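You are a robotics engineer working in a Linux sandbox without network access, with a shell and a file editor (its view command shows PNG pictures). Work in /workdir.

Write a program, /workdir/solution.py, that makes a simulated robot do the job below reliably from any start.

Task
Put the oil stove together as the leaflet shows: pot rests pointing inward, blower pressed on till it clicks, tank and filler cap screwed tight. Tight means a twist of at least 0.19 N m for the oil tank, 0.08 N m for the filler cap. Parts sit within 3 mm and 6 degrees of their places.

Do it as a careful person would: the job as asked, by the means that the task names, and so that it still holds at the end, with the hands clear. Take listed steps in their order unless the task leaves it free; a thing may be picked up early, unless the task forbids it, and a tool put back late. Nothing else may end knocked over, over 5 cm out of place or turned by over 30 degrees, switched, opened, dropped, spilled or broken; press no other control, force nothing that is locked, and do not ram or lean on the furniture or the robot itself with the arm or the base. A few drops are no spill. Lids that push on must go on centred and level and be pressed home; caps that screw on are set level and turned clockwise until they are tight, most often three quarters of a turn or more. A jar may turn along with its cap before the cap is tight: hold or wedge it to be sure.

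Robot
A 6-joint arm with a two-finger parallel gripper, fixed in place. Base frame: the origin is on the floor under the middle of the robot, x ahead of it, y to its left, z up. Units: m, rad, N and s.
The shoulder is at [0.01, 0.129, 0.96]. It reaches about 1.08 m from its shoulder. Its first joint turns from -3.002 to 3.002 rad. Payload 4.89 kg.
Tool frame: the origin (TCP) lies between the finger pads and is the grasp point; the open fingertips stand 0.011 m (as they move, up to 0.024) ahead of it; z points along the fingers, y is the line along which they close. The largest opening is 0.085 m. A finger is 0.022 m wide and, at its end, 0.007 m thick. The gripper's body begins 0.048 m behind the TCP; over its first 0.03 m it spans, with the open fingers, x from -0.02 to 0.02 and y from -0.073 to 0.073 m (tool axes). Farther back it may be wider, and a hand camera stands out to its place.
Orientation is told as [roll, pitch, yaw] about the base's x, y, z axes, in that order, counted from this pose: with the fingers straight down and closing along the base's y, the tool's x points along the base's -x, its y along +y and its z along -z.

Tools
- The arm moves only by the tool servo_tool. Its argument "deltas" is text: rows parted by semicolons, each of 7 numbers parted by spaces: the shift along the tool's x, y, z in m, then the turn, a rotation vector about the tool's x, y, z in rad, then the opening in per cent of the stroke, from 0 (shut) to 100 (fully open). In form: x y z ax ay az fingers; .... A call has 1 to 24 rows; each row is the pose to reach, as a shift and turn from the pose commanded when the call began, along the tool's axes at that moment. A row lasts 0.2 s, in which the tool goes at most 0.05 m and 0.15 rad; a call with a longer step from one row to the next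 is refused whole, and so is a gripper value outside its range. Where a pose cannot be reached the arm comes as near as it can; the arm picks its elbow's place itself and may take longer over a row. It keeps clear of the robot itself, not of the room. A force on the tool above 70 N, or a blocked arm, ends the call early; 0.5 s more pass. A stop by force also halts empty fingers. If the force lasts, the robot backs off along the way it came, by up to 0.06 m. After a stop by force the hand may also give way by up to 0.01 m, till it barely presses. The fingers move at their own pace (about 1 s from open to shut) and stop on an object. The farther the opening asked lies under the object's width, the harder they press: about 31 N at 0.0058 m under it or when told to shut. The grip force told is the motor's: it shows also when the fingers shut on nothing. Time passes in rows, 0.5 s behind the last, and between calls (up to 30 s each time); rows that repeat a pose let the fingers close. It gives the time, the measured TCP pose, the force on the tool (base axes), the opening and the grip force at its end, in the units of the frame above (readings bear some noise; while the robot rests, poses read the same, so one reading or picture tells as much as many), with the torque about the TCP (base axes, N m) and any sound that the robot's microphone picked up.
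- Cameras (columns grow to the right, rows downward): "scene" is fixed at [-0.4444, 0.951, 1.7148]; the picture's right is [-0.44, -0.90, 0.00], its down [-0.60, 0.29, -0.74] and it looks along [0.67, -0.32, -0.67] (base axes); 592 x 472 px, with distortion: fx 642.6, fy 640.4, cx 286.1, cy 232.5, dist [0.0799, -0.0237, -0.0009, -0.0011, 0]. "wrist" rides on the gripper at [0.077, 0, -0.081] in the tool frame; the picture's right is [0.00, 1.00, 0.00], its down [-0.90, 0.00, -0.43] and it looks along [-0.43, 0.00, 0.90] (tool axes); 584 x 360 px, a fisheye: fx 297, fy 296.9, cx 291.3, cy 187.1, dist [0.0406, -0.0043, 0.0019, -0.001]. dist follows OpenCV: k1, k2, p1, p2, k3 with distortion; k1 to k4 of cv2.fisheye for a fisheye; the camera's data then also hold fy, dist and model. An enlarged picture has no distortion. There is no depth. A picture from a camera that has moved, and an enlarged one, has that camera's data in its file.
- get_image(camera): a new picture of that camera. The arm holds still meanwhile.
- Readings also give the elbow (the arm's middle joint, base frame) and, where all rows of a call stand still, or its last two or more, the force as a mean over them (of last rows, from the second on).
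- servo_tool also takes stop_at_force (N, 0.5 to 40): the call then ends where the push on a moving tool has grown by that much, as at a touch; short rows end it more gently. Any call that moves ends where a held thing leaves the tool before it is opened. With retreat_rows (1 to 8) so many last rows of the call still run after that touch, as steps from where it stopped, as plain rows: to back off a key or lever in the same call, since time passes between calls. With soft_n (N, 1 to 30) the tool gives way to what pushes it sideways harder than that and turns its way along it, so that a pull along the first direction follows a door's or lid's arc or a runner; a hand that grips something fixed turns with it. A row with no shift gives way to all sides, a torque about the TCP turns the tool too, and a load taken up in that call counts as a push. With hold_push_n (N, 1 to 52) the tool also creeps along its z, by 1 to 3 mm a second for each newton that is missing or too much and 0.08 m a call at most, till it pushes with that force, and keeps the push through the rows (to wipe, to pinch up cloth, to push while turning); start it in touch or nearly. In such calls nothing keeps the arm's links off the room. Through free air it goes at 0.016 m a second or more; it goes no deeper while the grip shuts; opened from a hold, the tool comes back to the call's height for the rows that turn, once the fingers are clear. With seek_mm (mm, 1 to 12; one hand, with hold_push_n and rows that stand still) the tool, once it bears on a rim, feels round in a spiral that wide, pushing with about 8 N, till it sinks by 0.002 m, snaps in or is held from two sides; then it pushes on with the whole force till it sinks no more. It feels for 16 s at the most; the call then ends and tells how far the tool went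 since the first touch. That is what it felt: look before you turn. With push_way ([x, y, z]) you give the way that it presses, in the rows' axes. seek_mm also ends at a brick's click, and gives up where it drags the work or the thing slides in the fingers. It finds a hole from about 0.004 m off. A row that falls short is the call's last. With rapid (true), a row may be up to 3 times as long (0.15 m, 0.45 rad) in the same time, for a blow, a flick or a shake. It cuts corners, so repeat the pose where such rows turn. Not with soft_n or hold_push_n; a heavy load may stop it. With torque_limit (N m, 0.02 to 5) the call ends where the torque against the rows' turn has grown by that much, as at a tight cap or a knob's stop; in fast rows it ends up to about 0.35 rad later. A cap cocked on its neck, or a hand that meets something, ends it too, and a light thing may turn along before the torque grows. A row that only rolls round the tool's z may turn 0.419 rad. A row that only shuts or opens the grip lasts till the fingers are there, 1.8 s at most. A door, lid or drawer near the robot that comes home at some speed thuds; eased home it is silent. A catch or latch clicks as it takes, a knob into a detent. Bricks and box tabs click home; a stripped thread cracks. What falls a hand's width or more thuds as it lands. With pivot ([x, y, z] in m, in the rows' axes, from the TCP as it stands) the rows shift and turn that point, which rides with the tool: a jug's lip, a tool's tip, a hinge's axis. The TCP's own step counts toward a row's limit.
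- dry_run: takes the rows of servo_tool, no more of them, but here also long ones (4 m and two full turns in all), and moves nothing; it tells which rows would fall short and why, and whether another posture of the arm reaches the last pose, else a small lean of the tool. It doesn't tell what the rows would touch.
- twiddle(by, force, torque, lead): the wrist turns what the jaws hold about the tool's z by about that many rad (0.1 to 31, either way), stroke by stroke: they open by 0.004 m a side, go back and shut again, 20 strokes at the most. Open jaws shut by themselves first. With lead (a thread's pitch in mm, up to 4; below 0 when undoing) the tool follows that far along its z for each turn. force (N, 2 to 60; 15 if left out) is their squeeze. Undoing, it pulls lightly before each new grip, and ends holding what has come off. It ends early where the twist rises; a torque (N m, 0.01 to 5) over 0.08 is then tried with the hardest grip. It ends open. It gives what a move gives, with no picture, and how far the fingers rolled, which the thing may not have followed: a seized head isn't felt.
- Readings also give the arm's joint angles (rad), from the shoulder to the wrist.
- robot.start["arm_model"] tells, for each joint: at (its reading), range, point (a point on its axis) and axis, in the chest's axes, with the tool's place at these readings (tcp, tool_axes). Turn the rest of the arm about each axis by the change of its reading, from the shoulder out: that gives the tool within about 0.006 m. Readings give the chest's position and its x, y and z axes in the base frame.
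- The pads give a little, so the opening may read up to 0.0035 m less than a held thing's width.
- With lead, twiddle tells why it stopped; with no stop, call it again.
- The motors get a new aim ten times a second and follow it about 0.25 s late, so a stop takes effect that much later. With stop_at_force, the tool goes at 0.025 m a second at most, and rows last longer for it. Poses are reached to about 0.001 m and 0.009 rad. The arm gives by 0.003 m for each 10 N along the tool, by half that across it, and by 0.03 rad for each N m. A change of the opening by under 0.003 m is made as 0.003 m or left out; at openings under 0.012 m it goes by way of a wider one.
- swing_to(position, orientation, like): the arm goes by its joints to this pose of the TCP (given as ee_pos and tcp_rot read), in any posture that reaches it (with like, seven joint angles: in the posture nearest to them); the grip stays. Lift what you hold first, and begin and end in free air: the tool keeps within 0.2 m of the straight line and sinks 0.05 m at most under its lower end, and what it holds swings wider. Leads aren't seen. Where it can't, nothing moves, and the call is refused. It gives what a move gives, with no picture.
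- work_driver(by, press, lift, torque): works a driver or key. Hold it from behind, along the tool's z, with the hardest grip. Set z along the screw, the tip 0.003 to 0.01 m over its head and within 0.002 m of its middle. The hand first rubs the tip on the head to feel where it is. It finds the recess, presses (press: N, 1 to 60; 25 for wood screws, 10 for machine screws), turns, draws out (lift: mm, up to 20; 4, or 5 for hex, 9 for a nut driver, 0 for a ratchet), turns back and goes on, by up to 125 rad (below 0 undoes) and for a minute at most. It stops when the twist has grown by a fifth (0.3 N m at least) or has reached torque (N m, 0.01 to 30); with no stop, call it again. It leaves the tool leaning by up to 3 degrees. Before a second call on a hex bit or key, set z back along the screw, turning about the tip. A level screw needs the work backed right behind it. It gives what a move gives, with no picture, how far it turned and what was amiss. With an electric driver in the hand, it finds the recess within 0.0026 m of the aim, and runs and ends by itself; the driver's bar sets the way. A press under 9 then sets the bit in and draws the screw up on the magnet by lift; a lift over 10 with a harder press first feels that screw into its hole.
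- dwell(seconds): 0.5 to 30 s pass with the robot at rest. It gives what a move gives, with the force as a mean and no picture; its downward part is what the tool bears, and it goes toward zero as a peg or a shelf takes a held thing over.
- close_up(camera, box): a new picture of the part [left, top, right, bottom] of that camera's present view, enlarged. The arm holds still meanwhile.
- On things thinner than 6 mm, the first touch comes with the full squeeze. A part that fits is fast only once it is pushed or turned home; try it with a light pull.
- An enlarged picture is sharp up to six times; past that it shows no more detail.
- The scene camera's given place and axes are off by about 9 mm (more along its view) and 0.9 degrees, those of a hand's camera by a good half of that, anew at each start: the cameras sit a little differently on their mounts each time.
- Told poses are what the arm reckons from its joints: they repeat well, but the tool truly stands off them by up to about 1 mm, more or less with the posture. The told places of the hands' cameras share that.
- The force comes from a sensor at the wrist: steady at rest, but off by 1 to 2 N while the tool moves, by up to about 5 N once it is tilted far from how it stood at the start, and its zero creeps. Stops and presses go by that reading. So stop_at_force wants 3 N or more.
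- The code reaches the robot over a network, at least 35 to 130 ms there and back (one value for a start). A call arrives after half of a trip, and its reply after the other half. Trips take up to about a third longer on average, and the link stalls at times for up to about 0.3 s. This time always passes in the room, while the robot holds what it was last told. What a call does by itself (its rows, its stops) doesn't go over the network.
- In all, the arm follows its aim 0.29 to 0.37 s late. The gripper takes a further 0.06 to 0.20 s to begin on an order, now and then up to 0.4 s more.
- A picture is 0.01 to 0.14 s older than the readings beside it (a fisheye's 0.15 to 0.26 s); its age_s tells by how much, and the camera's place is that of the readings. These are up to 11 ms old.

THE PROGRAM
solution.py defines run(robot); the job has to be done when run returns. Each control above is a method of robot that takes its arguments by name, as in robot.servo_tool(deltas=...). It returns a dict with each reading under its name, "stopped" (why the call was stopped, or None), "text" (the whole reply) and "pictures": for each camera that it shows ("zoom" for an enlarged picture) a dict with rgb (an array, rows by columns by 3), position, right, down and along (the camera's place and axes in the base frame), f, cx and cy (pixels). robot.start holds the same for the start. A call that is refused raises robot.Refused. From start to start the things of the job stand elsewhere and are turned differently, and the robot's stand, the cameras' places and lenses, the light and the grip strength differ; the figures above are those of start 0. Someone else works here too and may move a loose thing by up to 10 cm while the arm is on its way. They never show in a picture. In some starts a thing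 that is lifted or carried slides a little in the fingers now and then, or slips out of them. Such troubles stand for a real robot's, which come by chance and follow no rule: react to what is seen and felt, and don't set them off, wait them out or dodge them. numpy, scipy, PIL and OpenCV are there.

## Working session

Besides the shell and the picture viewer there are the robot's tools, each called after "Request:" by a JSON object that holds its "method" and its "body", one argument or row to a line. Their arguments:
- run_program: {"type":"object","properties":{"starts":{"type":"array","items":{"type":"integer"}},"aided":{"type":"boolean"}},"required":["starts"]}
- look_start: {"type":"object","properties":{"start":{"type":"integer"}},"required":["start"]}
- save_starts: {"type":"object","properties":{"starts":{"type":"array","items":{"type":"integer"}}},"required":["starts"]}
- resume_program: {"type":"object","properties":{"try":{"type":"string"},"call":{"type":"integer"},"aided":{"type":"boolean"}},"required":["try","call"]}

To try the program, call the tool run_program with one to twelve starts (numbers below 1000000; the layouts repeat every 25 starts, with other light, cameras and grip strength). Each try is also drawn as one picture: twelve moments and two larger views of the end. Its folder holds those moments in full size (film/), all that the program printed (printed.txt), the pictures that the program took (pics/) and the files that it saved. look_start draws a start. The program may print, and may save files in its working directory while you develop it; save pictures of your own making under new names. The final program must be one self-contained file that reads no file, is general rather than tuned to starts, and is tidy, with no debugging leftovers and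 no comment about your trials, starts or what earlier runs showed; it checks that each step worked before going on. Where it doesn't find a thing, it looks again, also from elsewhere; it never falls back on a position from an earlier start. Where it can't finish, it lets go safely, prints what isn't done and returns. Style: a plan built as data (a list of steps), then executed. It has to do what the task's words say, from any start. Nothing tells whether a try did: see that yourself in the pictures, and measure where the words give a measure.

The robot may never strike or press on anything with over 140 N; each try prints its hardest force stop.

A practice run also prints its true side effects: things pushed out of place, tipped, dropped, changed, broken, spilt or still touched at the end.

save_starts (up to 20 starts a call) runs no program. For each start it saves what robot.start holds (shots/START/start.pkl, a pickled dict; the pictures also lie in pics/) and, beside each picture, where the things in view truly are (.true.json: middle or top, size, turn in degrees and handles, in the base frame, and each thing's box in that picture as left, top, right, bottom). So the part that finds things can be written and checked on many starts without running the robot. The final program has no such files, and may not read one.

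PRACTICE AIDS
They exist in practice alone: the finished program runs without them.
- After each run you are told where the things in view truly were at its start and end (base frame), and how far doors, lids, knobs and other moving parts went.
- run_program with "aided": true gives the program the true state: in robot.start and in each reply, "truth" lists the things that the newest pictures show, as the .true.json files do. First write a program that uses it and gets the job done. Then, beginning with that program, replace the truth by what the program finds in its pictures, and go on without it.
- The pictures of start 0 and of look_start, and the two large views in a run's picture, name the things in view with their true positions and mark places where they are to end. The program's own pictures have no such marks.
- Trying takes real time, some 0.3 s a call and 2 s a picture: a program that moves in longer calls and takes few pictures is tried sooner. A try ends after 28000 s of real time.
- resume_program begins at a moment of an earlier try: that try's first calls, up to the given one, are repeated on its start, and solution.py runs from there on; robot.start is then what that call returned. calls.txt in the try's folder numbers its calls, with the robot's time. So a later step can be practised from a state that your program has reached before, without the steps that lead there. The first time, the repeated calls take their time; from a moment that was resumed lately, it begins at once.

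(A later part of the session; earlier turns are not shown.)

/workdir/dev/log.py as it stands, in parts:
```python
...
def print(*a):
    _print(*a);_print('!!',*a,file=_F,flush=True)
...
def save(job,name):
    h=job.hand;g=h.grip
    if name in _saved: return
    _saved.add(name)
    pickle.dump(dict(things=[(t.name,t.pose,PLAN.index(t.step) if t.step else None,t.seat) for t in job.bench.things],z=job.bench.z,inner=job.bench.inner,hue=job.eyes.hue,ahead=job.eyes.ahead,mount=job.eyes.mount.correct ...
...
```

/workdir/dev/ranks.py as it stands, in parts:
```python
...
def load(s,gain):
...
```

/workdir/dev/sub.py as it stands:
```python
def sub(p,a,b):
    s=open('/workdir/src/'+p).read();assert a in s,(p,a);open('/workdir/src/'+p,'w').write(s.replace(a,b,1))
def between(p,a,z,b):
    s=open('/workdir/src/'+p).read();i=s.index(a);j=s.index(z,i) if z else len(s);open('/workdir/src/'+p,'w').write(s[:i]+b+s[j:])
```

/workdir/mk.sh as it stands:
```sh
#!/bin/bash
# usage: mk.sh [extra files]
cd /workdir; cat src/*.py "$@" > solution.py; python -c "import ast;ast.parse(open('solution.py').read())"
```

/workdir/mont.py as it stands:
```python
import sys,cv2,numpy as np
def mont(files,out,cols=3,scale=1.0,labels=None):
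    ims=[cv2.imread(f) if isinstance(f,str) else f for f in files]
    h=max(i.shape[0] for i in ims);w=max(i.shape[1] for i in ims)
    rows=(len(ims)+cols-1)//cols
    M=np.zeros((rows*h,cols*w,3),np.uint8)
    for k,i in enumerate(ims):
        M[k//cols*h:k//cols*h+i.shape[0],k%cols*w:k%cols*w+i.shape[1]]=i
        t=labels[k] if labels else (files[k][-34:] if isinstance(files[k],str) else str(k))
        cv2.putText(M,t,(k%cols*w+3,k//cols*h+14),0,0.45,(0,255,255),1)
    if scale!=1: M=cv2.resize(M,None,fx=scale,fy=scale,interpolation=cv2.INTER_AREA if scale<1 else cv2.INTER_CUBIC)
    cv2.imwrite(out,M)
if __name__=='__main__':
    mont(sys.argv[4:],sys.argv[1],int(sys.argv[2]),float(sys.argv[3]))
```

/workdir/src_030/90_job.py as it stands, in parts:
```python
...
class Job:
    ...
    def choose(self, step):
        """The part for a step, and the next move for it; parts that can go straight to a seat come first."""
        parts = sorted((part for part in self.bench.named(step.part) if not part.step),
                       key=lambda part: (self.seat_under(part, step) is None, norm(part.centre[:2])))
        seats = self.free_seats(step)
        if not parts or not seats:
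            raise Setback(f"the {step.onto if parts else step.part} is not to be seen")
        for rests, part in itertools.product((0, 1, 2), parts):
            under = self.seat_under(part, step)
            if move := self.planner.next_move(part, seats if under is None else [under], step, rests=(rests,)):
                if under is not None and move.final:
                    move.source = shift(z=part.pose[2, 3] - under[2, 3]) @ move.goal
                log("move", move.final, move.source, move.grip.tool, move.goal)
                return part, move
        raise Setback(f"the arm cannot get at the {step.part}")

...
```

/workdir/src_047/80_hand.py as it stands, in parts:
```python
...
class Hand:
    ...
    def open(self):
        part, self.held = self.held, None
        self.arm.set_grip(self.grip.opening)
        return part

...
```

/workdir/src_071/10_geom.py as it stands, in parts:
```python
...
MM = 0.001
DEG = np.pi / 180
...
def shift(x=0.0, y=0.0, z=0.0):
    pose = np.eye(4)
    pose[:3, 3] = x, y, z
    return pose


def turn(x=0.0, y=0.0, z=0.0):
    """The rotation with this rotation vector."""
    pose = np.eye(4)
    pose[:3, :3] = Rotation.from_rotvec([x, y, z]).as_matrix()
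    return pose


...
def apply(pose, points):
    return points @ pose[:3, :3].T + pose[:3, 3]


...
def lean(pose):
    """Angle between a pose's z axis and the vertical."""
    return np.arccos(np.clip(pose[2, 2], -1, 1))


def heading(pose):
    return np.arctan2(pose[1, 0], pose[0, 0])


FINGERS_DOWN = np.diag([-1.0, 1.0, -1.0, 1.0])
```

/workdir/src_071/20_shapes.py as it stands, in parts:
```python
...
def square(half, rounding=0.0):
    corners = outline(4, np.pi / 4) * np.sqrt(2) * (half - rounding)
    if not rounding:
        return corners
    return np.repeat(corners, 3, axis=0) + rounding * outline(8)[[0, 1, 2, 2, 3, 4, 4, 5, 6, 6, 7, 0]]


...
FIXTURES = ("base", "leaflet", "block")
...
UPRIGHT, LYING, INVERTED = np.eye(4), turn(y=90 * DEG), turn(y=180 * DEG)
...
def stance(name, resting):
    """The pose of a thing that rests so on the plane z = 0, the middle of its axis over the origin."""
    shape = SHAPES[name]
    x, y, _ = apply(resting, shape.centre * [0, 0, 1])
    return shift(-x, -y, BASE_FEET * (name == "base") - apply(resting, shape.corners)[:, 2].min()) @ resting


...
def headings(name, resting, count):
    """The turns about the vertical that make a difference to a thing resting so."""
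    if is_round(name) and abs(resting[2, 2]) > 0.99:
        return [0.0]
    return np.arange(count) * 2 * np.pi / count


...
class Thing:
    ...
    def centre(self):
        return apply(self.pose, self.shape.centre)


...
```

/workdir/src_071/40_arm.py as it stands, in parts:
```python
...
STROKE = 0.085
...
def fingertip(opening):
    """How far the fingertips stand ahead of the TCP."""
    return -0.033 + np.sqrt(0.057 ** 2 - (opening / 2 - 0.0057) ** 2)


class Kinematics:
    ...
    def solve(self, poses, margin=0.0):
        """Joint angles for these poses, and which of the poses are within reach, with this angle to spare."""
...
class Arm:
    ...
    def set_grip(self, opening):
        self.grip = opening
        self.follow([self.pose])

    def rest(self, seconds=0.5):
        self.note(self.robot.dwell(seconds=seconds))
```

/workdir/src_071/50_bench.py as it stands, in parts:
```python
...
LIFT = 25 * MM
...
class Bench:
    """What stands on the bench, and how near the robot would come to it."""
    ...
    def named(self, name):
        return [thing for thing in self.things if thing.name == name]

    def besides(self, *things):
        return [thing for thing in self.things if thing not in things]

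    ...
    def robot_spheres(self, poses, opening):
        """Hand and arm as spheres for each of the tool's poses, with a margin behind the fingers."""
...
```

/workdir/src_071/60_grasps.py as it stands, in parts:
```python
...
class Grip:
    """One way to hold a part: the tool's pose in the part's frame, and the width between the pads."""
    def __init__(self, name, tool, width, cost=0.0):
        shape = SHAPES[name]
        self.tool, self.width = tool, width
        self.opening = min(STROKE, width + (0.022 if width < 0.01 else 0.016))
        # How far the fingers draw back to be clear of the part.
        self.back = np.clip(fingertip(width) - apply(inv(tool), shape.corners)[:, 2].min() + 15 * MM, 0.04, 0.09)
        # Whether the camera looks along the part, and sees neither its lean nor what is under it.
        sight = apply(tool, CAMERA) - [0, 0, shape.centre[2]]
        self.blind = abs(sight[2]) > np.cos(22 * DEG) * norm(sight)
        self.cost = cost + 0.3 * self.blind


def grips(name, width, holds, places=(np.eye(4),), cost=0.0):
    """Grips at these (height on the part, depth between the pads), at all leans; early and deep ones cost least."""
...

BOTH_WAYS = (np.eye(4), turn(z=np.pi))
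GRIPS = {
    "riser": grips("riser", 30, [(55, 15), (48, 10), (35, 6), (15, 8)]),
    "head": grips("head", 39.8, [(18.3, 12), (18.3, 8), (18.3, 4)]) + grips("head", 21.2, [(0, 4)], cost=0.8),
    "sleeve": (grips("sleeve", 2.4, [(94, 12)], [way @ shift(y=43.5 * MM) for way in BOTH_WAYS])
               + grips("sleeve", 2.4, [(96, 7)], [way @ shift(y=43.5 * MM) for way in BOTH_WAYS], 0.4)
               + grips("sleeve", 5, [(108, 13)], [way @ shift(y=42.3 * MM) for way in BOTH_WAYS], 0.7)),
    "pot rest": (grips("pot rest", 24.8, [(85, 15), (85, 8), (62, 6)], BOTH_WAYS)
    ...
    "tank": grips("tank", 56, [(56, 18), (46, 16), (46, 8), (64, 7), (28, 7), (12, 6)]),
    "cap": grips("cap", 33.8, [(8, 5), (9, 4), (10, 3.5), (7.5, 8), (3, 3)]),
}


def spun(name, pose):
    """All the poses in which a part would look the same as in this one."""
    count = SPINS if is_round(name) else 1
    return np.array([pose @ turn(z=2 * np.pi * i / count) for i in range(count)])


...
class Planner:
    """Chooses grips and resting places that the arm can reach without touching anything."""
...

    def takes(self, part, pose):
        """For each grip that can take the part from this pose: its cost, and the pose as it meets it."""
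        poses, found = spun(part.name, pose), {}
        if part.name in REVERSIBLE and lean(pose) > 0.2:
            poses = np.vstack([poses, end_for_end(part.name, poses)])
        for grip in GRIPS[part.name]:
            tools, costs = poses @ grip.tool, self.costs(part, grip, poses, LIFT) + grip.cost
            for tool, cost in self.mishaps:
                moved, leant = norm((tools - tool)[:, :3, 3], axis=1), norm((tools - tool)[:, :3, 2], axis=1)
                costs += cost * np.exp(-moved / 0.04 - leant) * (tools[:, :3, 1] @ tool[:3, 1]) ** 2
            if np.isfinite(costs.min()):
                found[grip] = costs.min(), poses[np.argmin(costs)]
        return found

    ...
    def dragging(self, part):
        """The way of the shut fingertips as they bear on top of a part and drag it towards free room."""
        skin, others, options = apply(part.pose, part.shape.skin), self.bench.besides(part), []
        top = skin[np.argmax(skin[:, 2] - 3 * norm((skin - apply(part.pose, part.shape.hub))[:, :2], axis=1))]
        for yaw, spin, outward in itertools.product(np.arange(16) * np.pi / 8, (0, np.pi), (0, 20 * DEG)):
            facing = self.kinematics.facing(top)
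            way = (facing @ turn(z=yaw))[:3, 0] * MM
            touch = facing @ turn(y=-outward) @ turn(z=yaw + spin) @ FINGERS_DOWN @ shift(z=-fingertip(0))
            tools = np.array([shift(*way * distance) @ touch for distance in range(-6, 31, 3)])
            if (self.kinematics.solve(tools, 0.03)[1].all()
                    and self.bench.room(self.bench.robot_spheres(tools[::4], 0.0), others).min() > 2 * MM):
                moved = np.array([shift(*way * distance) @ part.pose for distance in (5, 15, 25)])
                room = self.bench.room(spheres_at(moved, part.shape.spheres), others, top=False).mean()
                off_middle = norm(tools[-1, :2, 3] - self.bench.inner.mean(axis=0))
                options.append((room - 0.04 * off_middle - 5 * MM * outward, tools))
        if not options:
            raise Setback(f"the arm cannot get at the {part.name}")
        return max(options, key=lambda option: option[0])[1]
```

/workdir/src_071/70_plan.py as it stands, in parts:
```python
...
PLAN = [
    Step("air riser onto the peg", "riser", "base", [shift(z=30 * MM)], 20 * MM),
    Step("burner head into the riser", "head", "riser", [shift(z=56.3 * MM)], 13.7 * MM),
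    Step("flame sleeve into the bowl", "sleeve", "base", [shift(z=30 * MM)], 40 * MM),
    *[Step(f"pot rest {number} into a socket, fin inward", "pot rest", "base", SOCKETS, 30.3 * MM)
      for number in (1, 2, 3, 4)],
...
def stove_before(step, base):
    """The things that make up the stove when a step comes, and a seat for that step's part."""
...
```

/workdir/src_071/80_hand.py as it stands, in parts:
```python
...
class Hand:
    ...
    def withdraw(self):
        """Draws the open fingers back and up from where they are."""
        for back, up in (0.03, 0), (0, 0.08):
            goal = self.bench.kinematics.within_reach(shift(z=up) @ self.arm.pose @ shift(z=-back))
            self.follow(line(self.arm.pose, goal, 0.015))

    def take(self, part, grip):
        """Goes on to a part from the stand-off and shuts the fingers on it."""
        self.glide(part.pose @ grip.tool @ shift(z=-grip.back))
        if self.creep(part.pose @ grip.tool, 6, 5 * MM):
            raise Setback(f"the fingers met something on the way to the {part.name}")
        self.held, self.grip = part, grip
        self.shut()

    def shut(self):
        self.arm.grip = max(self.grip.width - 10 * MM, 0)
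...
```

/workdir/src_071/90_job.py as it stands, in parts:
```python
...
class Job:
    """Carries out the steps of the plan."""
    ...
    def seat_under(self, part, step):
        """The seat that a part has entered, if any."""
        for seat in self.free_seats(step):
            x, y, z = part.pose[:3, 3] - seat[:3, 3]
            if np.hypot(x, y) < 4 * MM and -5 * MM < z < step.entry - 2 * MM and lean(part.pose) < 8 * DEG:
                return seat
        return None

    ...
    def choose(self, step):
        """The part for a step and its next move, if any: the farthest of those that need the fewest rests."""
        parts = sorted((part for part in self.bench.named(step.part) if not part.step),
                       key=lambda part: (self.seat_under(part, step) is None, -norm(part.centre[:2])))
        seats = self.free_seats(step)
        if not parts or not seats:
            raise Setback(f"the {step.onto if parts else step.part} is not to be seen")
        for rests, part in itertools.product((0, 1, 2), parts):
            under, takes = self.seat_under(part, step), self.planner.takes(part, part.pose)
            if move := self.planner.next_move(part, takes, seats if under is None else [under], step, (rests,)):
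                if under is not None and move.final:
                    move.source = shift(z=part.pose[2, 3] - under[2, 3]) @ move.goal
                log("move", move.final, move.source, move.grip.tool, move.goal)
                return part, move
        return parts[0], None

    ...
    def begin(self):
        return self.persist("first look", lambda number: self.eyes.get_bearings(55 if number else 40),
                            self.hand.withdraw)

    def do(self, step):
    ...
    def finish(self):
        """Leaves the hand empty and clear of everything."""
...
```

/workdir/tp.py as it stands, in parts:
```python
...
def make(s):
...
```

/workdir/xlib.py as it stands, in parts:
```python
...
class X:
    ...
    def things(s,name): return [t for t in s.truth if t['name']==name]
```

```bash
cd /workdir; cat load.py; cat > tu.py <<'E'
exec(open('/workdir/tp.py').read().split("if __name__")[0])
S=pickle.load(open('runs/060_start176/state2.pkl','rb'))
j=make(1);B=j.bench
print(B.kinematics.origin, S['start']['chest position'])
for t in B.things: print(t.name,np.round(t.centre,3),round(lean(t.pose)/DEG),round(heading(t.pose)/DEG))
for st in PLAN[:2]: j.do(st)
sl=B.named('sleeve')[0]
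print('takes at start',len(j.planner.takes(sl,sl.pose)))
sl.pose=shift(0.487-sl.centre[0],0.998-sl.centre[1])@sl.pose
print('takes moved',len(j.planner.takes(sl,sl.pose)))
poses=spun('sleeve',sl.pose)
K=B.kinematics
rows=[]
for g in GRIPS['sleeve']:
    tools=poses@g.tool
    tilt=np.arccos(np.clip(-tools[:,2,2],-1,1))/DEG
    far=tools.copy();far[:,:2,3]*=1.005
    st=np.array([tools,tools@shift(z=-g.back/3),tools@shift(z=-g.back),shift(z=LIFT)@tools,far])
    a,w=K.solve(st,.03);w=w.reshape(5,-1)
    a0,w0=K.solve(st,0);w0=w0.reshape(5,-1)
    room=B.room(B.robot_spheres(tools,g.opening),B.besides(sl))
    print(round(tilt[0]),g.width,round(g.cost,2),w.sum(axis=1),w.all(axis=0).sum(),w0.all(axis=0).sum(),np.round(room[w.all(axis=0)]*1000))
E
time python tu.py
```

```text
import glob,pickle,time
for f in sorted(glob.glob('/workdir/src/*.py')): exec(compile(open(f).read(),f,'exec'))
np.set_printoptions(precision=4,suppress=True,linewidth=200)
from mont import mont
NAMES={'stove base':'base','air riser':'riser','brass burner head':'head','flame sleeve':'sleeve','pot rest':'pot rest','battery blower':'blower','oil tank':'tank','filler cap':'cap','pot rest block':'block','leaflet':'leaflet'}
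def true_things(tr):
    out=[]
    for t in tr:
        n=NAMES[t['name']];yaw=t['yaw']*DEG+np.pi*(n=='pot rest')
        if n=='leaflet': out.append(Thing(n,shift(*t['centre'][:2],0.74)@turn(z=yaw+np.pi/2)@shift(-.0945)));continue
        out.append(Thing(n,shift(*t['centre'][:2],0.74)@turn(z=yaw)@shift(-SHAPES[n].centre[0])@stance(n,LYING if t['tilt']>45 else UPRIGHT)))
    return out
def draw(view,things,others=None):
    im=view.rgb[...,::-1].copy()
    for t in things:
        tr=Tracing(t,view,[o for o in (others or things) if o is not t],400)
        if len(tr.points)<3: continue
        tr.update(np.eye(4));off,st=tr.match(2.)
        for p,o,s in zip(tr.pixels,off,st): cv2.circle(im,tuple(np.round(p*16).astype(int)),14,(0,255,0) if abs(o)<1.5 and s>.2 else (0,0,255),-1,cv2.LINE_AA,4)
    return im
[0.0601 0.0001 0.96  ] [0.0, 0.0002, 0.9599]
base [0.609 0.552 0.792] 0 -48
riser [0.415 0.491 0.775] 0 -145
head [0.509 0.788 0.754] 0 -41
sleeve [0.43  0.975 0.794] 0 11
pot rest [0.943 0.545 0.795] 0 -58
pot rest [0.871 0.435 0.795] 0 -47
pot rest [0.864 0.328 0.795] 0 151
pot rest [0.637 0.275 0.795] 0 -165
blower [0.348 0.779 0.767] 90 87
tank [0.254 0.672 0.768] 90 -97
cap [0.587 0.325 0.747] 0 113
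block [0.773 0.271 0.758] 0 49
takes at start 10
takes moved 0
30 0.0024 0.0 [0 0 0 0 0] 0 0 []
20 0.0024 0.0 [0 0 0 0 0] 0 0 []
10 0.0024 0.0 [0 0 0 0 0] 0 0 []
0 0.0024 0.0 [0 0 0 0 0] 0 0 []
10 0.0024 0.0 [0 0 0 0 0] 0 0 []
20 0.0024 0.3 [0 0 0 0 0] 0 0 []
30 0.0024 0.3 [0 0 0 0 0] 0 0 []
30 0.0024 0.0 [0 0 0 0 0] 0 0 []
20 0.0024 0.0 [0 0 0 0 0] 0 0 []
10 0.0024 0.0 [0 0 0 0 0] 0 0 []
0 0.0024 0.0 [0 0 0 0 0] 0 0 []
10 0.0024 0.0 [0 0 0 0 0] 0 0 []
20 0.0024 0.3 [0 0 0 0 0] 0 0 []
30 0.0024 0.3 [0 0 0 0 0] 0 0 []
30 0.0024 0.65 [0 0 0 0 0] 0 0 []
20 0.0024 0.65 [0 0 0 0 0] 0 0 []
10 0.0024 0.65 [0 0 0 0 0] 0 0 []
0 0.0024 0.65 [0 0 0 0 0] 0 0 []
10 0.0024 0.65 [0 0 0 0 0] 0 0 []
20 0.0024 0.95 [0 0 0 0 0] 0 0 []
30 0.0024 0.95 [0 0 0 0 0] 0 0 []
30 0.0024 0.65 [0 0 0 0 0] 0 0 []
20 0.0024 0.65 [0 0 0 0 0] 0 0 []
10 0.0024 0.65 [0 0 0 0 0] 0 0 []
0 0.0024 0.65 [0 0 0 0 0] 0 0 []
10 0.0024 0.65 [0 0 0 0 0] 0 0 []
20 0.0024 0.95 [0 0 0 0 0] 0 0 []
30 0.0024 0.95 [0 0 0 0 0] 0 0 []
50 0.005 0.7 [2 3 5 2 0] 0 1 []
40 0.005 0.7 [0 0 3 0 0] 0 0 []
30 0.005 0.7 [0 0 0 0 0] 0 0 []
20 0.005 0.7 [0 0 0 0 0] 0 0 []
10 0.005 0.7 [0 0 0 0 0] 0 0 []
0 0.005 0.7 [0 0 0 0 0] 0 0 []
10 0.005 0.7 [0 0 0 0 0] 0 0 []
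20 0.005 1.0 [0 0 0 0 0] 0 0 []
30 0.005 1.0 [0 0 0 0 0] 0 0 []
40 0.005 1.0 [0 0 0 0 0] 0 0 []
50 0.005 1.0 [0 0 2 0 0] 0 0 []
50 0.005 0.7 [2 3 5 2 0] 0 1 []
40 0.005 0.7 [0 0 3 0 0] 0 0 []
30 0.005 0.7 [0 0 0 0 0] 0 0 []
20 0.005 0.7 [0 0 0 0 0] 0 0 []
10 0.005 0.7 [0 0 0 0 0] 0 0 []
0 0.005 0.7 [0 0 0 0 0] 0 0 []
10 0.005 0.7 [0 0 0 0 0] 0 0 []
20 0.005 1.0 [0 0 0 0 0] 0 0 []
30 0.005 1.0 [0 0 0 0 0] 0 0 []
40 0.005 1.0 [0 0 0 0 0] 0 0 []
50 0.005 1.0 [0 0 2 0 0] 0 0 []
real	0m16.907s
user	0m16.749s
sys	0m0.105s
```

View /workdir/runs/071_start14101/film.png

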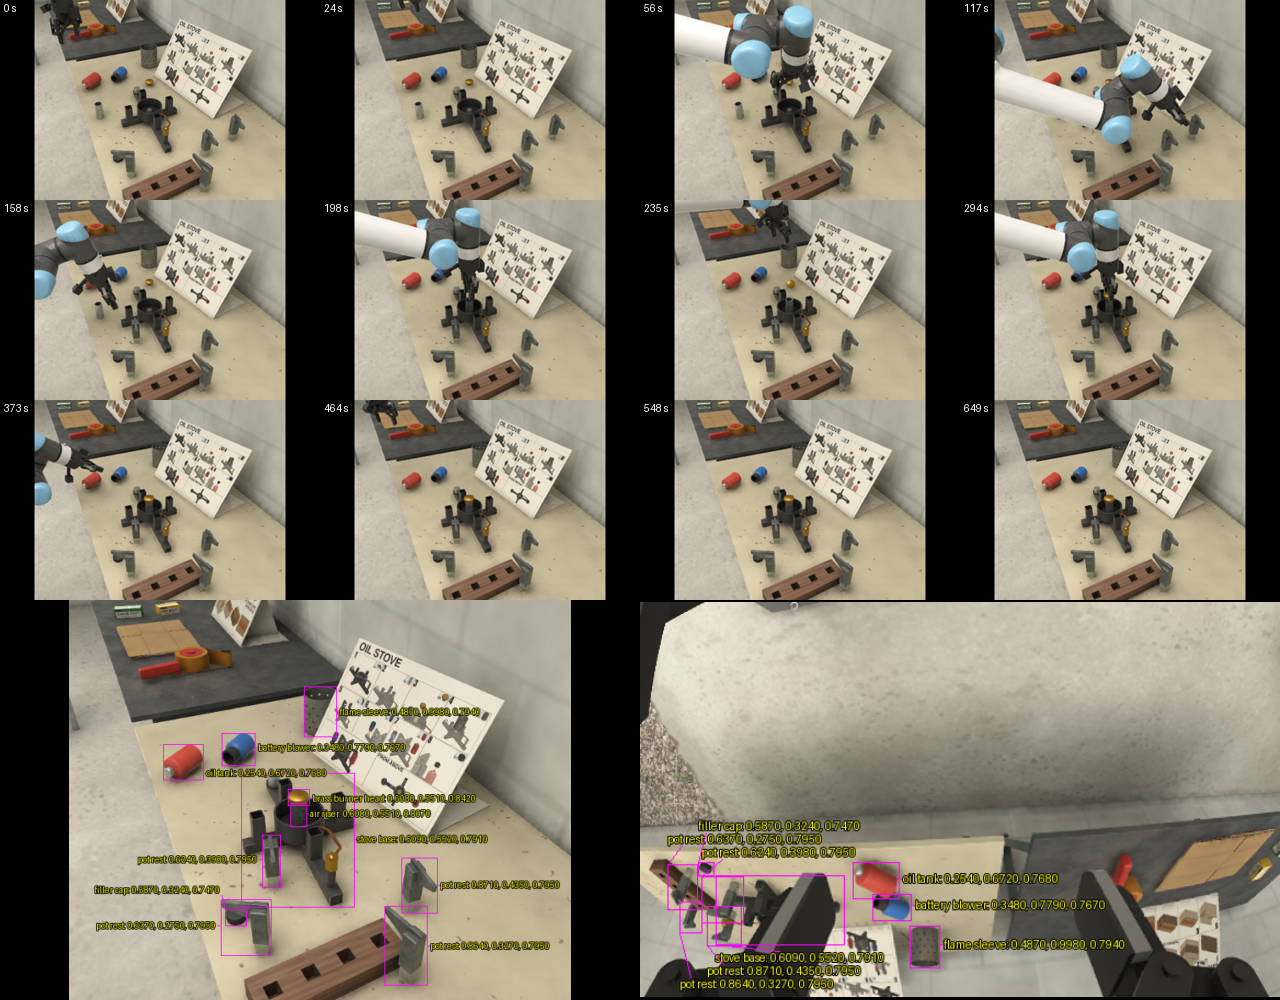

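```bash
cd /workdir; nproc; cat > tv.py <<'E'
exec(open('/workdir/tp.py').read().split("if __name__")[0])
rad={}
for s in range(25):
    j=make(s);B=j.bench;o=B.kinematics.origin
    for t in B.things:
        if t.name in FIXTURES: continue
        rad.setdefault((t.name,round(lean(t.pose)/DEG)),[]).append((round(norm(t.centre[:2]-o[:2]),3),s))
for k,v in rad.items(): print(k,len(v),sorted(v)[::-1][:6])
K=B.kinematics
for name,resting in [('sleeve',UPRIGHT),('riser',UPRIGHT),('riser',LYING),('head',UPRIGHT),('pot rest',UPRIGHT),('blower',UPRIGHT),('blower',LYING),('tank',UPRIGHT),('tank',LYING),('cap',UPRIGHT)]:
    out=[]
    for yaw in ([0] if len(headings(name,resting,4))==1 else (0,45,90,135,180)):
        best=[]
        for test in (0,1):
            lo,hi=0.8,1.2
            for _ in range(7):
                r=(lo+hi)/2
                t=Thing(name,shift(K.origin[0]+r,0,.74)@turn(z=yaw*DEG)@stance(name,resting))
                b=Bench(K,.74,[t]);b.inner=B.inner;p=Planner(b)
                try: ok=bool(p.takes(t,t.pose)) if test==0 else p.dragging(t) is not None
                except Setback: ok=False
                lo,hi=(r,hi) if ok else (lo,r)
            best.append(round(lo,3))
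        out.append(best)
    print(name,round(lean(resting)/DEG),out,flush=True)
E
time python tv.py
```

```text
2
('riser', 0) 25 [(np.float64(0.992), 15), (np.float64(0.946), 4), (np.float64(0.929), 22), (np.float64(0.927), 17), (np.float64(0.927), 14), (np.float64(0.917), 7)]
('head', 0) 25 [(np.float64(0.968), 21), (np.float64(0.94), 6), (np.float64(0.907), 1), (np.float64(0.867), 10), (np.float64(0.846), 23), (np.float64(0.846), 5)]
('sleeve', 0) 25 [(np.float64(1.043), 1), (np.float64(1.042), 22), (np.float64(1.019), 13), (np.float64(1.017), 0), (np.float64(0.959), 15), (np.float64(0.953), 7)]
('pot rest', 0) 99 [(np.float64(1.06), 11), (np.float64(1.038), 1), (np.float64(0.994), 19), (np.float64(0.961), 15), (np.float64(0.958), 4), (np.float64(0.943), 21)]
('blower', 90) 25 [(np.float64(0.95), 13), (np.float64(0.898), 6), (np.float64(0.884), 10), (np.float64(0.874), 0), (np.float64(0.834), 4), (np.float64(0.83), 1)]
('tank', 90) 25 [(np.float64(1.073), 12), (np.float64(1.003), 8), (np.float64(0.94), 2), (np.float64(0.903), 0), (np.float64(0.9), 7), (np.float64(0.831), 15)]
('cap', 0) 25 [(np.float64(0.939), 8), (np.float64(0.898), 3), (np.float64(0.887), 11), (np.float64(0.818), 24), (np.float64(0.817), 4), (np.float64(0.732), 19)]
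('pot rest', 90) 1 [(np.float64(0.542), 17)]
sleeve 0 [[1.084, 1.041]]
riser 0 [[1.078, 1.012]]
riser 90 [[1.078, 1.006], [1.041, 1.006], [0.981, 1.006], [1.028, 1.009], [1.078, 1.006]]
head 0 [[1.075, 1.006]]
pot rest 0 [[1.088, 1.003], [1.038, 1.0], [1.088, 0.997], [1.047, 0.997], [1.128, 1.0]]
blower 0 [[1.081, 1.003]]
blower 90 [[1.072, 0.991], [1.059, 0.994], [1.031, 1.003], [1.078, 1.019], [1.1, 1.022]]
tank 0 [[1.081, 1.0]]
tank 90 [[1.106, 1.012], [1.091, 1.012], [1.031, 1.006], [1.069, 1.0], [1.088, 0.997]]
cap 0 [[1.059, 1.006]]
real	0m26.089s
user	0m26.141s
sys	0m0.075s
```

```bash
cd /workdir; cat > patch.py <<'E'
from sub import *
G='src/60_grasps.py'
sub(G,'''        self.cost = cost + 0.3 * self.blind
''','''        self.cost = cost + 0.3 * self.blind
        self.shut = self  # the way in which the part lies once the fingers have shut
''')
sub(G,'''BOTH_WAYS = (np.eye(4), turn(z=np.pi))
GRIPS = {''','''def slanting_pinches():
    """Pinches across the sleeve's rim short of its widest place; as they shut, they pull the sleeve round."""
    found, rim = [], np.array([0, 42.3 * MM, 0])
    for degrees, way in itertools.product((20, -20, 35, -35, 50, -50), BOTH_WAYS):
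        place = apply(turn(z=degrees * DEG), rim)
        for grip in grips("sleeve", 14 + 0.4 * abs(degrees), [(108, 13)], [shift(*place) @ way], abs(degrees) / 20):
            grip.shut = Grip("sleeve", shift(*rim - place) @ grip.tool, 5 * MM)
            found += [grip] * bool(grip.tool[0, 2] * place[0] < 0)
    return found


BOTH_WAYS = (np.eye(4), turn(z=np.pi))
GRIPS = {''')
sub(G,'''[way @ shift(y=43.5 * MM) for way in BOTH_WAYS])
               + grips("sleeve", 2.4, [(96, 7)], [way @ shift(y=43.5 * MM) for way in BOTH_WAYS], 0.4)
               + grips("sleeve", 5, [(108, 13)], [way @ shift(y=42.3 * MM) for way in BOTH_WAYS], 0.7)),''','''[shift(y=43.5 * MM) @ way for way in BOTH_WAYS])
               + grips("sleeve", 2.4, [(96, 7)], [shift(y=43.5 * MM) @ way for way in BOTH_WAYS], 0.4)
               + grips("sleeve", 5, [(108, 13)], [shift(y=42.3 * MM) @ way for way in BOTH_WAYS], 0.7)),''')
sub(G,'''(3, 3)]),
}
''','''(3, 3)]),
}
LAST_RESORTS = {"sleeve": slanting_pinches()}
''')
sub(G,'''    def takes(self, part, pose):
        """For each grip that can take the part from this pose: its cost, and the pose as it meets it."""
''','''    def takes(self, part, pose, choice=GRIPS):
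        """For each grip that can take the part from this pose: its cost, and the pose as it meets it."""
''')
sub(G,'''        for grip in GRIPS[part.name]:''','''        for grip in choice.get(part.name, ()):''')
sub(G,'''        for yaw, spin, outward in itertools.product(np.arange(16) * np.pi / 8, (0, np.pi), (0, 20 * DEG)):
            facing = self.kinematics.facing(top)
            way = (facing @ turn(z=yaw))[:3, 0] * MM
            touch = facing @ turn(y=-outward) @ turn(z=yaw + spin) @ FINGERS_DOWN @ shift(z=-fingertip(0))
''','''        facing, tips = self.kinematics.facing(top), np.c_[square(1) * [11, 7], np.zeros(4)] * MM
        for yaw, spin, outward in itertools.product(np.arange(16) * np.pi / 8, (0, np.pi), np.arange(4) * 20 * DEG):
            way = (facing @ turn(z=yaw))[:3, 0] * MM
            touch = facing @ turn(y=-outward) @ turn(z=yaw + spin) @ FINGERS_DOWN
            touch = shift(z=top[2] - apply(touch, tips)[:, 2].min()) @ touch @ shift(z=-fingertip(0))
''')
sub('src/80_hand.py','''        self.held, self.grip = part, grip
        self.shut()

    def shut''','''        self.held, self.grip = part, grip.shut
        self.shut()

    def shut''')
sub('src/90_job.py','''            under, takes = self.seat_under(part, step), self.planner.takes(part, part.pose)
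''','''            under = self.seat_under(part, step)
            takes = self.planner.takes(part, part.pose) or self.planner.takes(part, part.pose, LAST_RESORTS)
''')
E
PYTHONPATH=dev:$PYTHONPATH python patch.py; cat > tu.py <<'E'
exec(open('/workdir/tp.py').read().split("if __name__")[0])
print(len(GRIPS['sleeve']),[(round(np.arccos(-g.tool[2,2])/DEG),round(g.cost,1),round(g.opening*1000)) for g in LAST_RESORTS['sleeve']])
j=make(1);B=j.bench
lf=[t for t in make(0).bench.things if t.name=='leaflet']
print([t.name for t in B.things])
S=pickle.load(open('runs/060_start176/state2.pkl','rb'))
B.things=[Thing(t[0],t[1],None if t[2] is None else PLAN[t[2]],*t[3:]) for t in S['things']];B.inner=S['inner'];B.z=S['z']
sl=B.named('sleeve')[0];p0=sl.pose
for extra in (0,.01,.02,.03,.04,.05):
    sl.pose=shift(0.487+.393*extra-p0[0,3],0.998+.92*extra-p0[1,3])@p0
    t0=time.time();tk=j.planner.takes(sl,sl.pose);tl=j.planner.takes(sl,sl.pose,LAST_RESORTS)
    part,m=j.choose(PLAN[2])
    print(extra,len(tk),len(tl),m and (m.final,round(m.cost,2),round(m.grip.cost,2),np.round(m.grip.tool[:3,2:].T,3).tolist(),np.round((m.source@m.grip.tool)[:3,:].T,2).tolist()),round(time.time()-t0,1))
E
time python tu.py; cat dev/sub.py
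```

```text
def sub(p,a,b):
    s=open('/workdir/src/'+p).read();assert a in s,(p,a);open('/workdir/src/'+p,'w').write(s.replace(a,b,1))
def between(p,a,z,b):
    s=open('/workdir/src/'+p).read();i=s.index(a);j=s.index(z,i) if z else len(s);open('/workdir/src/'+p,'w').write(s[:i]+b+s[j:])Traceback (most recent call last):
  File "/workdir/patch.py", line 3, in <module>
    sub(G,'''        self.cost = cost + 0.3 * self.blind
    ~~~^^^^^^^^^^^^^^^^^^^^^^^^^^^^^^^^^^^^^^^^^^^^^^^^^
    ''','''        self.cost = cost + 0.3 * self.blind
    ^^^^^^^^^^^^^^^^^^^^^^^^^^^^^^^^^^^^^^^^^^^^^^^^^^
            self.shut = self  # the way in which the part lies once the fingers have shut
            ^^^^^^^^^^^^^^^^^^^^^^^^^^^^^^^^^^^^^^^^^^^^^^^^^^^^^^^^^^^^^^^^^^^^^^^^^^^^^
    ''')
    ^^^^
  File "/workdir/dev/sub.py", line 2, in sub
    s=open('/workdir/src/'+p).read();assert a in s,(p,a);open('/workdir/src/'+p,'w').write(s.replace(a,b,1))
      ~~~~^^^^^^^^^^^^^^^^^^^
FileNotFoundError: [Errno 2] No such file or directory: '/workdir/src/src/60_grasps.py'
Traceback (most recent call last):
  File "/workdir/tu.py", line 2, in <module>
    print(len(GRIPS['sleeve']),[(round(np.arccos(-g.tool[2,2])/DEG),round(g.cost,1),round(g.opening*1000)) for g in LAST_RESORTS['sleeve']])
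                                                                                                                    ^^^^^^^^^^^^
NameError: name 'LAST_RESORTS' is not defined

real	0m2.089s
user	0m1.980s
sys	0m0.113s
```

```bash
cd /workdir; sed -i "s#'src/#'#g" patch.py; PYTHONPATH=dev:$PYTHONPATH python patch.py; time python tu.py
```

```text
50 [(50, np.float64(1.0), 38), (40, np.float64(1.0), 38), (30, np.float64(1.0), 38), (20, np.float64(1.0), 38), (10, np.float64(1.0), 38), (10, np.float64(1.3), 38), (20, np.float64(1.3), 38), (30, np.float64(1.3), 38), (40, np.float64(1.3), 38), (50, np.float64(1.3), 38), (10, np.float64(1.3), 38), (20, np.float64(1.3), 38), (30, np.float64(1.3), 38), (40, np.float64(1.3), 38), (50, np.float64(1.3), 38), (50, np.float64(1.0), 38), (40, np.float64(1.0), 38), (30, np.float64(1.0), 38), (20, np.float64(1.0), 38), (10, np.float64(1.0), 38), (30, np.float64(1.8), 44), (20, np.float64(1.8), 44), (10, np.float64(1.8), 44), (10, np.float64(2.0), 44), (20, np.float64(2.0), 44), (30, np.float64(2.0), 44), (10, np.float64(2.0), 44), (20, np.float64(2.0), 44), (30, np.float64(2.0), 44), (30, np.float64(1.8), 44), (20, np.float64(1.8), 44), (10, np.float64(1.8), 44)]
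['base', 'riser', 'head', 'sleeve', 'pot rest', 'pot rest', 'pot rest', 'pot rest', 'blower', 'tank', 'cap', 'block']
0 0 3 (True, np.float64(3.67), np.float64(1.0), [[0.766, 0.0, -0.643], [-0.023, 0.04, 0.115]], [[-0.2, -0.61, -0.77], [-0.95, 0.31, 0.0], [0.24, 0.73, -0.64], [0.44, 0.99, 0.86]]) 0.2
0.01 0 2 (True, np.float64(3.68), np.float64(1.0), [[0.766, 0.0, -0.643], [-0.023, 0.04, 0.115]], [[-0.03, -0.64, -0.77], [-1.0, 0.05, 0.0], [0.04, 0.77, -0.64], [0.45, 0.99, 0.86]]) 0.1
0.02 0 0 None 0.2
0.03 0 0 None 0.2
0.04 0 0 None 0.2
0.05 0 0 None 0.1
real	0m3.456s
user	0m3.486s
sys	0m0.096s
```

```bash
cd /workdir; cat > tw.py <<'E'
exec(open('/workdir/tp.py').read().split("if __name__")[0])
j=make(1);K=j.bench.kinematics
rim=np.array([0,42.3*MM,0])
for deg in (0,15,25,35,45):
  for bite in (13,9):
    for width in (12,20,30,44):
      for dy in (0,-4,-8):
        place=apply(turn(z=deg*DEG),rim)+[0,dy*MM,0]
        gs=[g for g in grips('sleeve',width,[(108,bite)],[shift(*place)@w for w in BOTH_WAYS]) if g.tool[0,2]*place[0]<0 or deg==0]
        if not gs: continue
        lo,hi=.9,1.2
        for _ in range(8):
            r=(lo+hi)/2;t=Thing('sleeve',shift(K.origin[0]+r,0,.74));p=Planner(Bench(K,.74,[t]))
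            lo,hi=(r,hi) if p.takes(t,t.pose,{'sleeve':gs}) else (lo,r)
        print(deg,bite,width,dy,max(round(np.arccos(-g.tool[2,2])/DEG) for g in gs),round(lo,3),flush=True)
E
time python tw.py | sort -k6 -n -r | head -40
```

```text
15 9 30 0 60 1.105
15 9 20 -4 60 1.105
15 9 44 0 60 1.104
15 9 30 -4 60 1.104
15 9 20 -8 60 1.104
25 9 30 0 50 1.103
25 9 20 -4 50 1.103
15 9 44 -4 60 1.103
15 9 30 -8 60 1.103
25 9 44 0 50 1.102
25 9 30 -4 50 1.102
25 9 20 -8 50 1.102
15 9 44 -8 60 1.102
25 9 44 -4 50 1.1
25 9 30 -8 50 1.1
25 13 30 0 50 1.1
25 9 44 -8 50 1.099
25 13 44 0 50 1.099
25 13 30 -4 50 1.099
25 13 20 -4 50 1.099
15 13 44 -4 60 1.099
25 13 44 -4 50 1.098
25 13 30 -8 50 1.098
25 13 20 -8 50 1.098
15 9 12 0 50 1.098
25 13 44 -8 50 1.097
15 9 20 0 50 1.097
15 9 12 -4 50 1.097
15 13 20 0 50 1.095
15 13 12 0 50 1.095
15 13 30 0 50 1.093
15 13 30 -4 50 1.093
15 13 20 -4 50 1.093
15 13 12 -4 50 1.093
15 13 44 0 50 1.092
15 13 30 -8 50 1.092
15 13 20 -8 50 1.092
0 9 44 -4 60 1.092
15 13 44 -8 50 1.091
0 9 44 -8 60 1.091
real	0m17.978s
user	0m18.068s
sys	0m0.062s
```

```bash
cd /workdir; cat > patch.py <<'E'
from sub import *
G='60_grasps.py'
between(G,'def slanting_pinches','BOTH_WAYS = (np','''def slanting_pinches():
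    """Pinches across the sleeve's rim short of its widest place; as they shut, they pull the sleeve round."""
    found, rim = [], np.array([0, 42.3 * MM, 0])
    for degrees, way in itertools.product((15, -15, 25, -25), BOTH_WAYS):
        place = apply(turn(z=degrees * DEG), rim)
        for grip in grips("sleeve", 30, [(108, 13), (108, 9)], [shift(*place) @ way]):
            if grip.tool[0, 2] * place[0] < 0:
                grip.shut = Grip("sleeve", shift(*rim - place) @ grip.tool, 5 * MM)
                found.append(grip)
    return found


''')
E
PYTHONPATH=dev:$PYTHONPATH python patch.py; time python tu.py | tail -7
cat > dev/x_far.py <<'E'

def run(robot):
    job=Job(robot);JOB[0]=job
    job.hand.withdraw();job.arm.set_grip(STROKE)
    job.begin()
    base=job.bench.named('base')[0]
    job.bench.things=[t for t in job.bench.things if t.name not in ('riser','head')]
    for step in PLAN[:2]:
        stove,seat=stove_before(step,base);carrier=job.bench.named(step.onto)[0]
        job.bench.things.append(Thing(step.part,seat,step,step.seats[0]))
    job.unchecked=set()
    save(job,'far.pkl')
    job.do(PLAN[2]);job.finish()
E
./mk.sh dev/log.py dev/x_far.py; sed -n 200,215p runs/071_start14101/calls.txt; tail -3 runs/071_start14101/calls.txt
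```

```text
['base', 'riser', 'head', 'sleeve', 'pot rest', 'pot rest', 'pot rest', 'pot rest', 'blower', 'tank', 'cap', 'block']
0 0 15 (True, np.float64(2.67), np.float64(0.0), [[0.766, 0.0, -0.643], [-0.026, 0.038, 0.115]], [[-0.2, -0.61, -0.77], [-0.95, 0.31, 0.0], [0.24, 0.73, -0.64], [0.44, 0.99, 0.86]]) 0.4
0.01 0 8 (True, np.float64(2.67), np.float64(0.0), [[0.766, 0.0, -0.643], [-0.026, 0.038, 0.115]], [[-0.2, -0.61, -0.77], [-0.95, 0.31, 0.0], [0.24, 0.73, -0.64], [0.45, 0.99, 0.86]]) 0.2
0.02 0 0 None 0.2
0.03 0 0 None 0.2
0.04 0 0 None 0.2
0.05 0 0 None 0.2
200 417.4 s dwell
201 417.4 s close_up
202 420.5 s servo_tool
203 421.5 s dwell
204 421.6 s close_up
205 425.1 s servo_tool
206 426.1 s dwell
207 426.2 s close_up
208 429.5 s servo_tool
209 430.5 s dwell
210 430.6 s close_up
211 432.9 s servo_tool
212 434.9 s servo_tool
213 437.0 s servo_tool
214 440.7 s servo_tool
215 441.7 s dwell
346 645.2 s servo_tool
347 647.0 s servo_tool
348 649.1 s servo_tool
real	0m3.333s
user	0m3.447s
sys	0m0.072s
```

Request:
{"method": "save_starts", "body": {
  "starts": [14101]
}}

```text
shots/14101: start.pkl, pics/000_scene.true.json, pics/000_wrist.true.json
```

```bash
cd /workdir; cat > dev/x_far.py <<'E'

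def run(robot):
    robot.start=pickle.load(open('/workdir/shots/14101/start.pkl','rb'))
    job=Job(robot);JOB[0]=job;job.arm.rest()
    job.hand.withdraw();job.arm.set_grip(STROKE)
    job.begin()
    base=job.bench.named('base')[0]
    job.bench.things=[t for t in job.bench.things if t.name not in ('riser','head')]
    for step in PLAN[:2]:
        stove,seat=stove_before(step,base);carrier=job.bench.named(step.onto)[0]
        job.bench.things.append(Thing(step.part,seat,step,step.seats[0]))
    job.unchecked=set()
    save(job,'far.pkl')
    job.do(PLAN[2]);job.finish()
E
./mk.sh dev/log.py dev/x_far.py
```

```text
(no output)
```

Request:
{"method": "resume_program", "body": {
  "try": "071_start14101",
  "call": 199
}}

```text
start 14101: the program ran to its end; ended at 1078 s after 324 calls; force stops 0; side effects: none; picture: runs/073_start14101/film.png
truly, at the start (base frame, m): stove base middle [0.609, 0.552, 0.791], turned -48.0 degrees; air riser middle [0.415, 0.491, 0.775], turned -145.0 degrees; brass burner head middle [0.509, 0.788, 0.753], turned -41.0 degrees; flame sleeve middle [0.43, 0.974, 0.794], turned 11.0 degrees; pot rest middle [0.943, 0.544, 0.795], turned 122.0 degrees; pot rest middle [0.871, 0.435, 0.795], turned 133.0 degrees; pot rest middle [0.864, 0.327, 0.795], turned -29.0 degrees; pot rest middle [0.637, 0.275, 0.795], turned 15.0 degrees; battery blower middle [0.348, 0.779, 0.767], turned 87.0 degrees; oil tank middle [0.254, 0.672, 0.768], turned -98.0 degrees; filler cap middle [0.587, 0.324, 0.747], turned 113.0 degrees
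truly, at the end (base frame, m): stove base middle [0.558, 0.439, 0.791], turned -68.0 degrees; air riser middle [0.558, 0.439, 0.807], turned -169.0 degrees; brass burner head middle [0.558, 0.438, 0.842], turned 34.0 degrees; flame sleeve middle [0.558, 0.439, 0.826], turned 104.0 degrees; pot rest middle [0.541, 0.331, 0.752], turned 135.0 degrees; pot rest middle [0.871, 0.435, 0.795], turned 133.0 degrees; pot rest middle [0.864, 0.327, 0.795], turned -29.0 degrees; pot rest middle [0.642, 0.257, 0.795], turned 33.0 degrees; battery blower middle [0.348, 0.779, 0.767], turned 87.0 degrees; oil tank middle [0.254, 0.672, 0.768], turned -98.0 degrees; filler cap middle [0.576, 0.318, 0.747], turned 103.0 degrees; pot rest block middle [0.773, 0.271, 0.758], turned 49.0 degrees
flame sleeve into the bowl: the sleeve has swung in the fingers
flame sleeve into the bowl: the arm was held up on its way (None)
flame sleeve into the bowl: the sleeve has swung in the fingers
```

```bash
cd /workdir; cat runs/073_start14101/log.txt | cut -c1-220 | sed -n 1,140p | grep -v '^confirm'
```

```text
calibrated [0.693 0.723 0.792 0.727 0.695 0.76] <610.0 551.1 742.4 mm -0.0 -0.1 -47.7 deg> <1.7 0.2 11.3 mm 0.0 -0.0 0.7 deg>
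found leaflet False <675.4 760.3 744.3 mm -0.1 0.0 56.2 deg>
found block False <773.5 270.3 740.7 mm 0.1 0.2 -130.9 deg>
found sleeve False <487.9 997.6 740.4 mm -0.0 0.0 -1.1 deg>
found tank False <261.5 718.1 767.6 mm 74.9 65.5 -74.9 deg>
found blower False <346.7 737.4 766.7 mm -67.0 70.7 67.0 deg>
found head False
found pot rest False <857.8 450.2 740.7 mm -0.0 -0.0 -47.2 deg> <613.4 416.3 740.4 mm 0.0 -0.1 -58.9 deg> <659.5 279.8 740.0 mm 0.0 0.1 -164.9 deg> <884.6 316.2 740.4 mm -0.0 -0.0 150.6 deg>
found riser False
found cap False <588.1 323.9 740.3 mm -0.0 0.0 3.9 deg>
missing ['head', 'riser'] #1
found head False
found riser False
missing ['head', 'riser'] #2
hint riser <574.4 1015.8 753.2 mm 93.9 49.3 -93.9 deg>
found head False
found riser False
missing ['head', 'riser'] #3
hint riser <954.6 1.4 740.5 mm 0.0 -0.0 -1.5 deg>
found head False
found riser False
missing ['head', 'riser'] #4
hint riser <656.3 549.6 755.9 mm 33.4 85.4 -33.4 deg>
found head False
found riser False
missing ['head', 'riser'] #5
hint riser <866.9 -37.0 739.2 mm -0.0 -0.0 0.7 deg>
found head False
found riser False
missing ['head', 'riser'] #6
== flame sleeve into the bowl : 736.6
move True <487.9 997.6 740.4 mm 0.0 0.0 73.9 deg> <-25.7 38.3 114.6 mm 0.0 130.0 0.0 deg> <610.0 551.2 772.5 mm -0.0 -0.1 42.3 deg>
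loose 0.9542 1 <0.2 0.0 0.6 mm -0.0 -0.0 -1.0 deg> #7
gripped 0.0043 0.005
way up [0 0 3]
held [0.745 0.759 0.773 0.816 0.756] <1.4 -0.8 1.2 mm -0.1 -0.3 0.1 deg> #8
replanned True <-7.8 43.2 116.4 mm -0.0 130.3 -0.1 deg> <610.0 551.2 772.5 mm -0.0 -0.1 42.3 deg>
way in [0 0 0]
held [0.245 0.353 0.378 0.393 0.322 0.2 0.154 0.314 0.379 0.378 0.251 0.238 0.944 0.54 0.237 0.28 0.345 0.369 0.392 0.405 0.5 0.337 0.231 0.193 0.152 0.275 0.323 0.345 0.334 0.357 0.514 0.379] <14.6 -0.7 6.2 mm 0.8 94.5 
!! flame sleeve into the bowl: the sleeve has swung in the fingers
held [0.943 0.328 0.622 0.542 0.618] <0.2 0.3 0.1 mm -0.1 -0.0 -0.2 deg> #10
way in [0 0 0]
!! flame sleeve into the bowl: the arm was held up on its way (None)
held [0.233 0.266 0 0.161 0.0487 0.0874 0.0482 0.0742 0.102 0 0.168 0.118 0.139 0.125 0.0502 0.0647 0.0333 0.0361 0.11 0.117 0.058 0.122 0.132 0.205 0.193 0.179 0.123 0.0238 0.0452 0.0641 0.0566 0.0544] <0.1 -0.4 0.0 mm 
way in [26 15 0]
held [0.161 0.102 0.115 0.109 0.098 0.0265 0.0469 0.208 0.0411 0.115 0.146 0.084 0.0863 0.119 0.343 0.0241 0.0611 0.144 0.257 0.0849 0.0636 0.0729 0.066 0.312 0.162 0.167 0.0723 0.0726 0.0737 0.186 0.108 0.111] <0.2 1.3 
put down 0.02528 [7 4.4 -2.5]
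gone base #13
gone sleeve #14
gone pot rest #15
found sleeve False
found pot rest False <564.5 384.6 752.9 mm 85.1 -34.7 -34.7 deg>
missing ['sleeve'] #16
on seat? 0.0836 <-0.8 -1.7 6.9 mm -1.5 0.4 -0.0 deg> #17
gone pot rest #18
found sleeve False
found pot rest False <660.5 268.7 740.6 mm 0.0 -0.0 -153.0 deg>
missing ['sleeve'] #19
found sleeve True <406.5 600.1 784.6 mm 53.7 76.8 -49.5 deg>
missing [] #20
move True <449.2 500.9 784.9 mm -87.1 54.0 83.7 deg> <-5.9 43.5 104.2 mm 0.0 150.0 0.0 deg> <559.1 438.6 772.3 mm 0.0 -0.0 37.4 deg>
loose 0.8973 1 <-0.7 0.1 0.5 mm 0.1 -0.1 -0.0 deg> #21
gripped 0.0051 0.0024
way up [0 0 3]
held [0.919 0.95 0.951 0.951 0.516] <0.4 0.7 0.1 mm 0.6 -0.5 -0.2 deg> #22
way in [0 0 0]
tipping <307.9 649.0 814.5 mm 124.2 -62.4 73.6 deg> 0
held [0.237 0.251 0.857 0.632 0.259] <0.4 -0.3 1.1 mm -1.3 -18.8 0.5 deg> #23
!! flame sleeve into the bowl: the sleeve has swung in the fingers
held [0.898 0.898 0.895 0.897 0.344] <0.1 -0.3 -0.1 mm -0.3 -0.1 -0.0 deg> #24
way in [0 0 0]
held [0.853 0.847 0.846 0.847 0.846] <-0.3 -0.1 0.1 mm -0.1 0.1 -0.2 deg> #25
put down -0.0004579 [0.3 -1.1 -2.6]
move True <373.1 636.8 740.4 mm -0.0 -0.0 -135.0 deg> <0.0 43.5 105.8 mm 180.0 -0.0 0.0 deg> <559.0 438.8 772.3 mm 0.0 0.0 -157.6 deg>
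loose 0.8409 1 <0.1 -0.1 0.2 mm -0.0 0.1 -0.8 deg> #26
gripped 0.0031 0.0024
way up [0 0 3]
held [0.876 0.87 0.874 0.874 0.879] <-0.3 -1.2 0.5 mm 0.6 -0.2 0.0 deg> #27
way in [0 0 0]
held [0.953 0.951 0.951 0.951 0.95] <0.2 -0.1 0.0 mm 0.0 0.0 -0.1 deg> #28
carrier [0.825 0.859 0.831] 286 <0.1 -0.1 0.1 mm 0.0 0.0 -0.0 deg> #29
held [0.862 0.864 0.866 0.866 0.525] <-0.0 0.0 0.1 mm 0.1 -0.0 0.0 deg> #30
carrier [0.874 0.878 0.846] 233 <0.1 0.2 0.1 mm 0.0 0.0 -0.0 deg> #31
inserted <0.1 -0.2 -0.4 mm 0.1 0.1 0.2 deg> [1.4 -0.7 -2.7]
carrier [0.816 0.823 0.822] 220 <0.2 -0.2 -0.2 mm -0.0 0.0 -0.0 deg> #32
seated sleeve [0.864 0.868] <-0.2 0.1 0.0 mm 0.0 0.1 0.1 deg> #33
```

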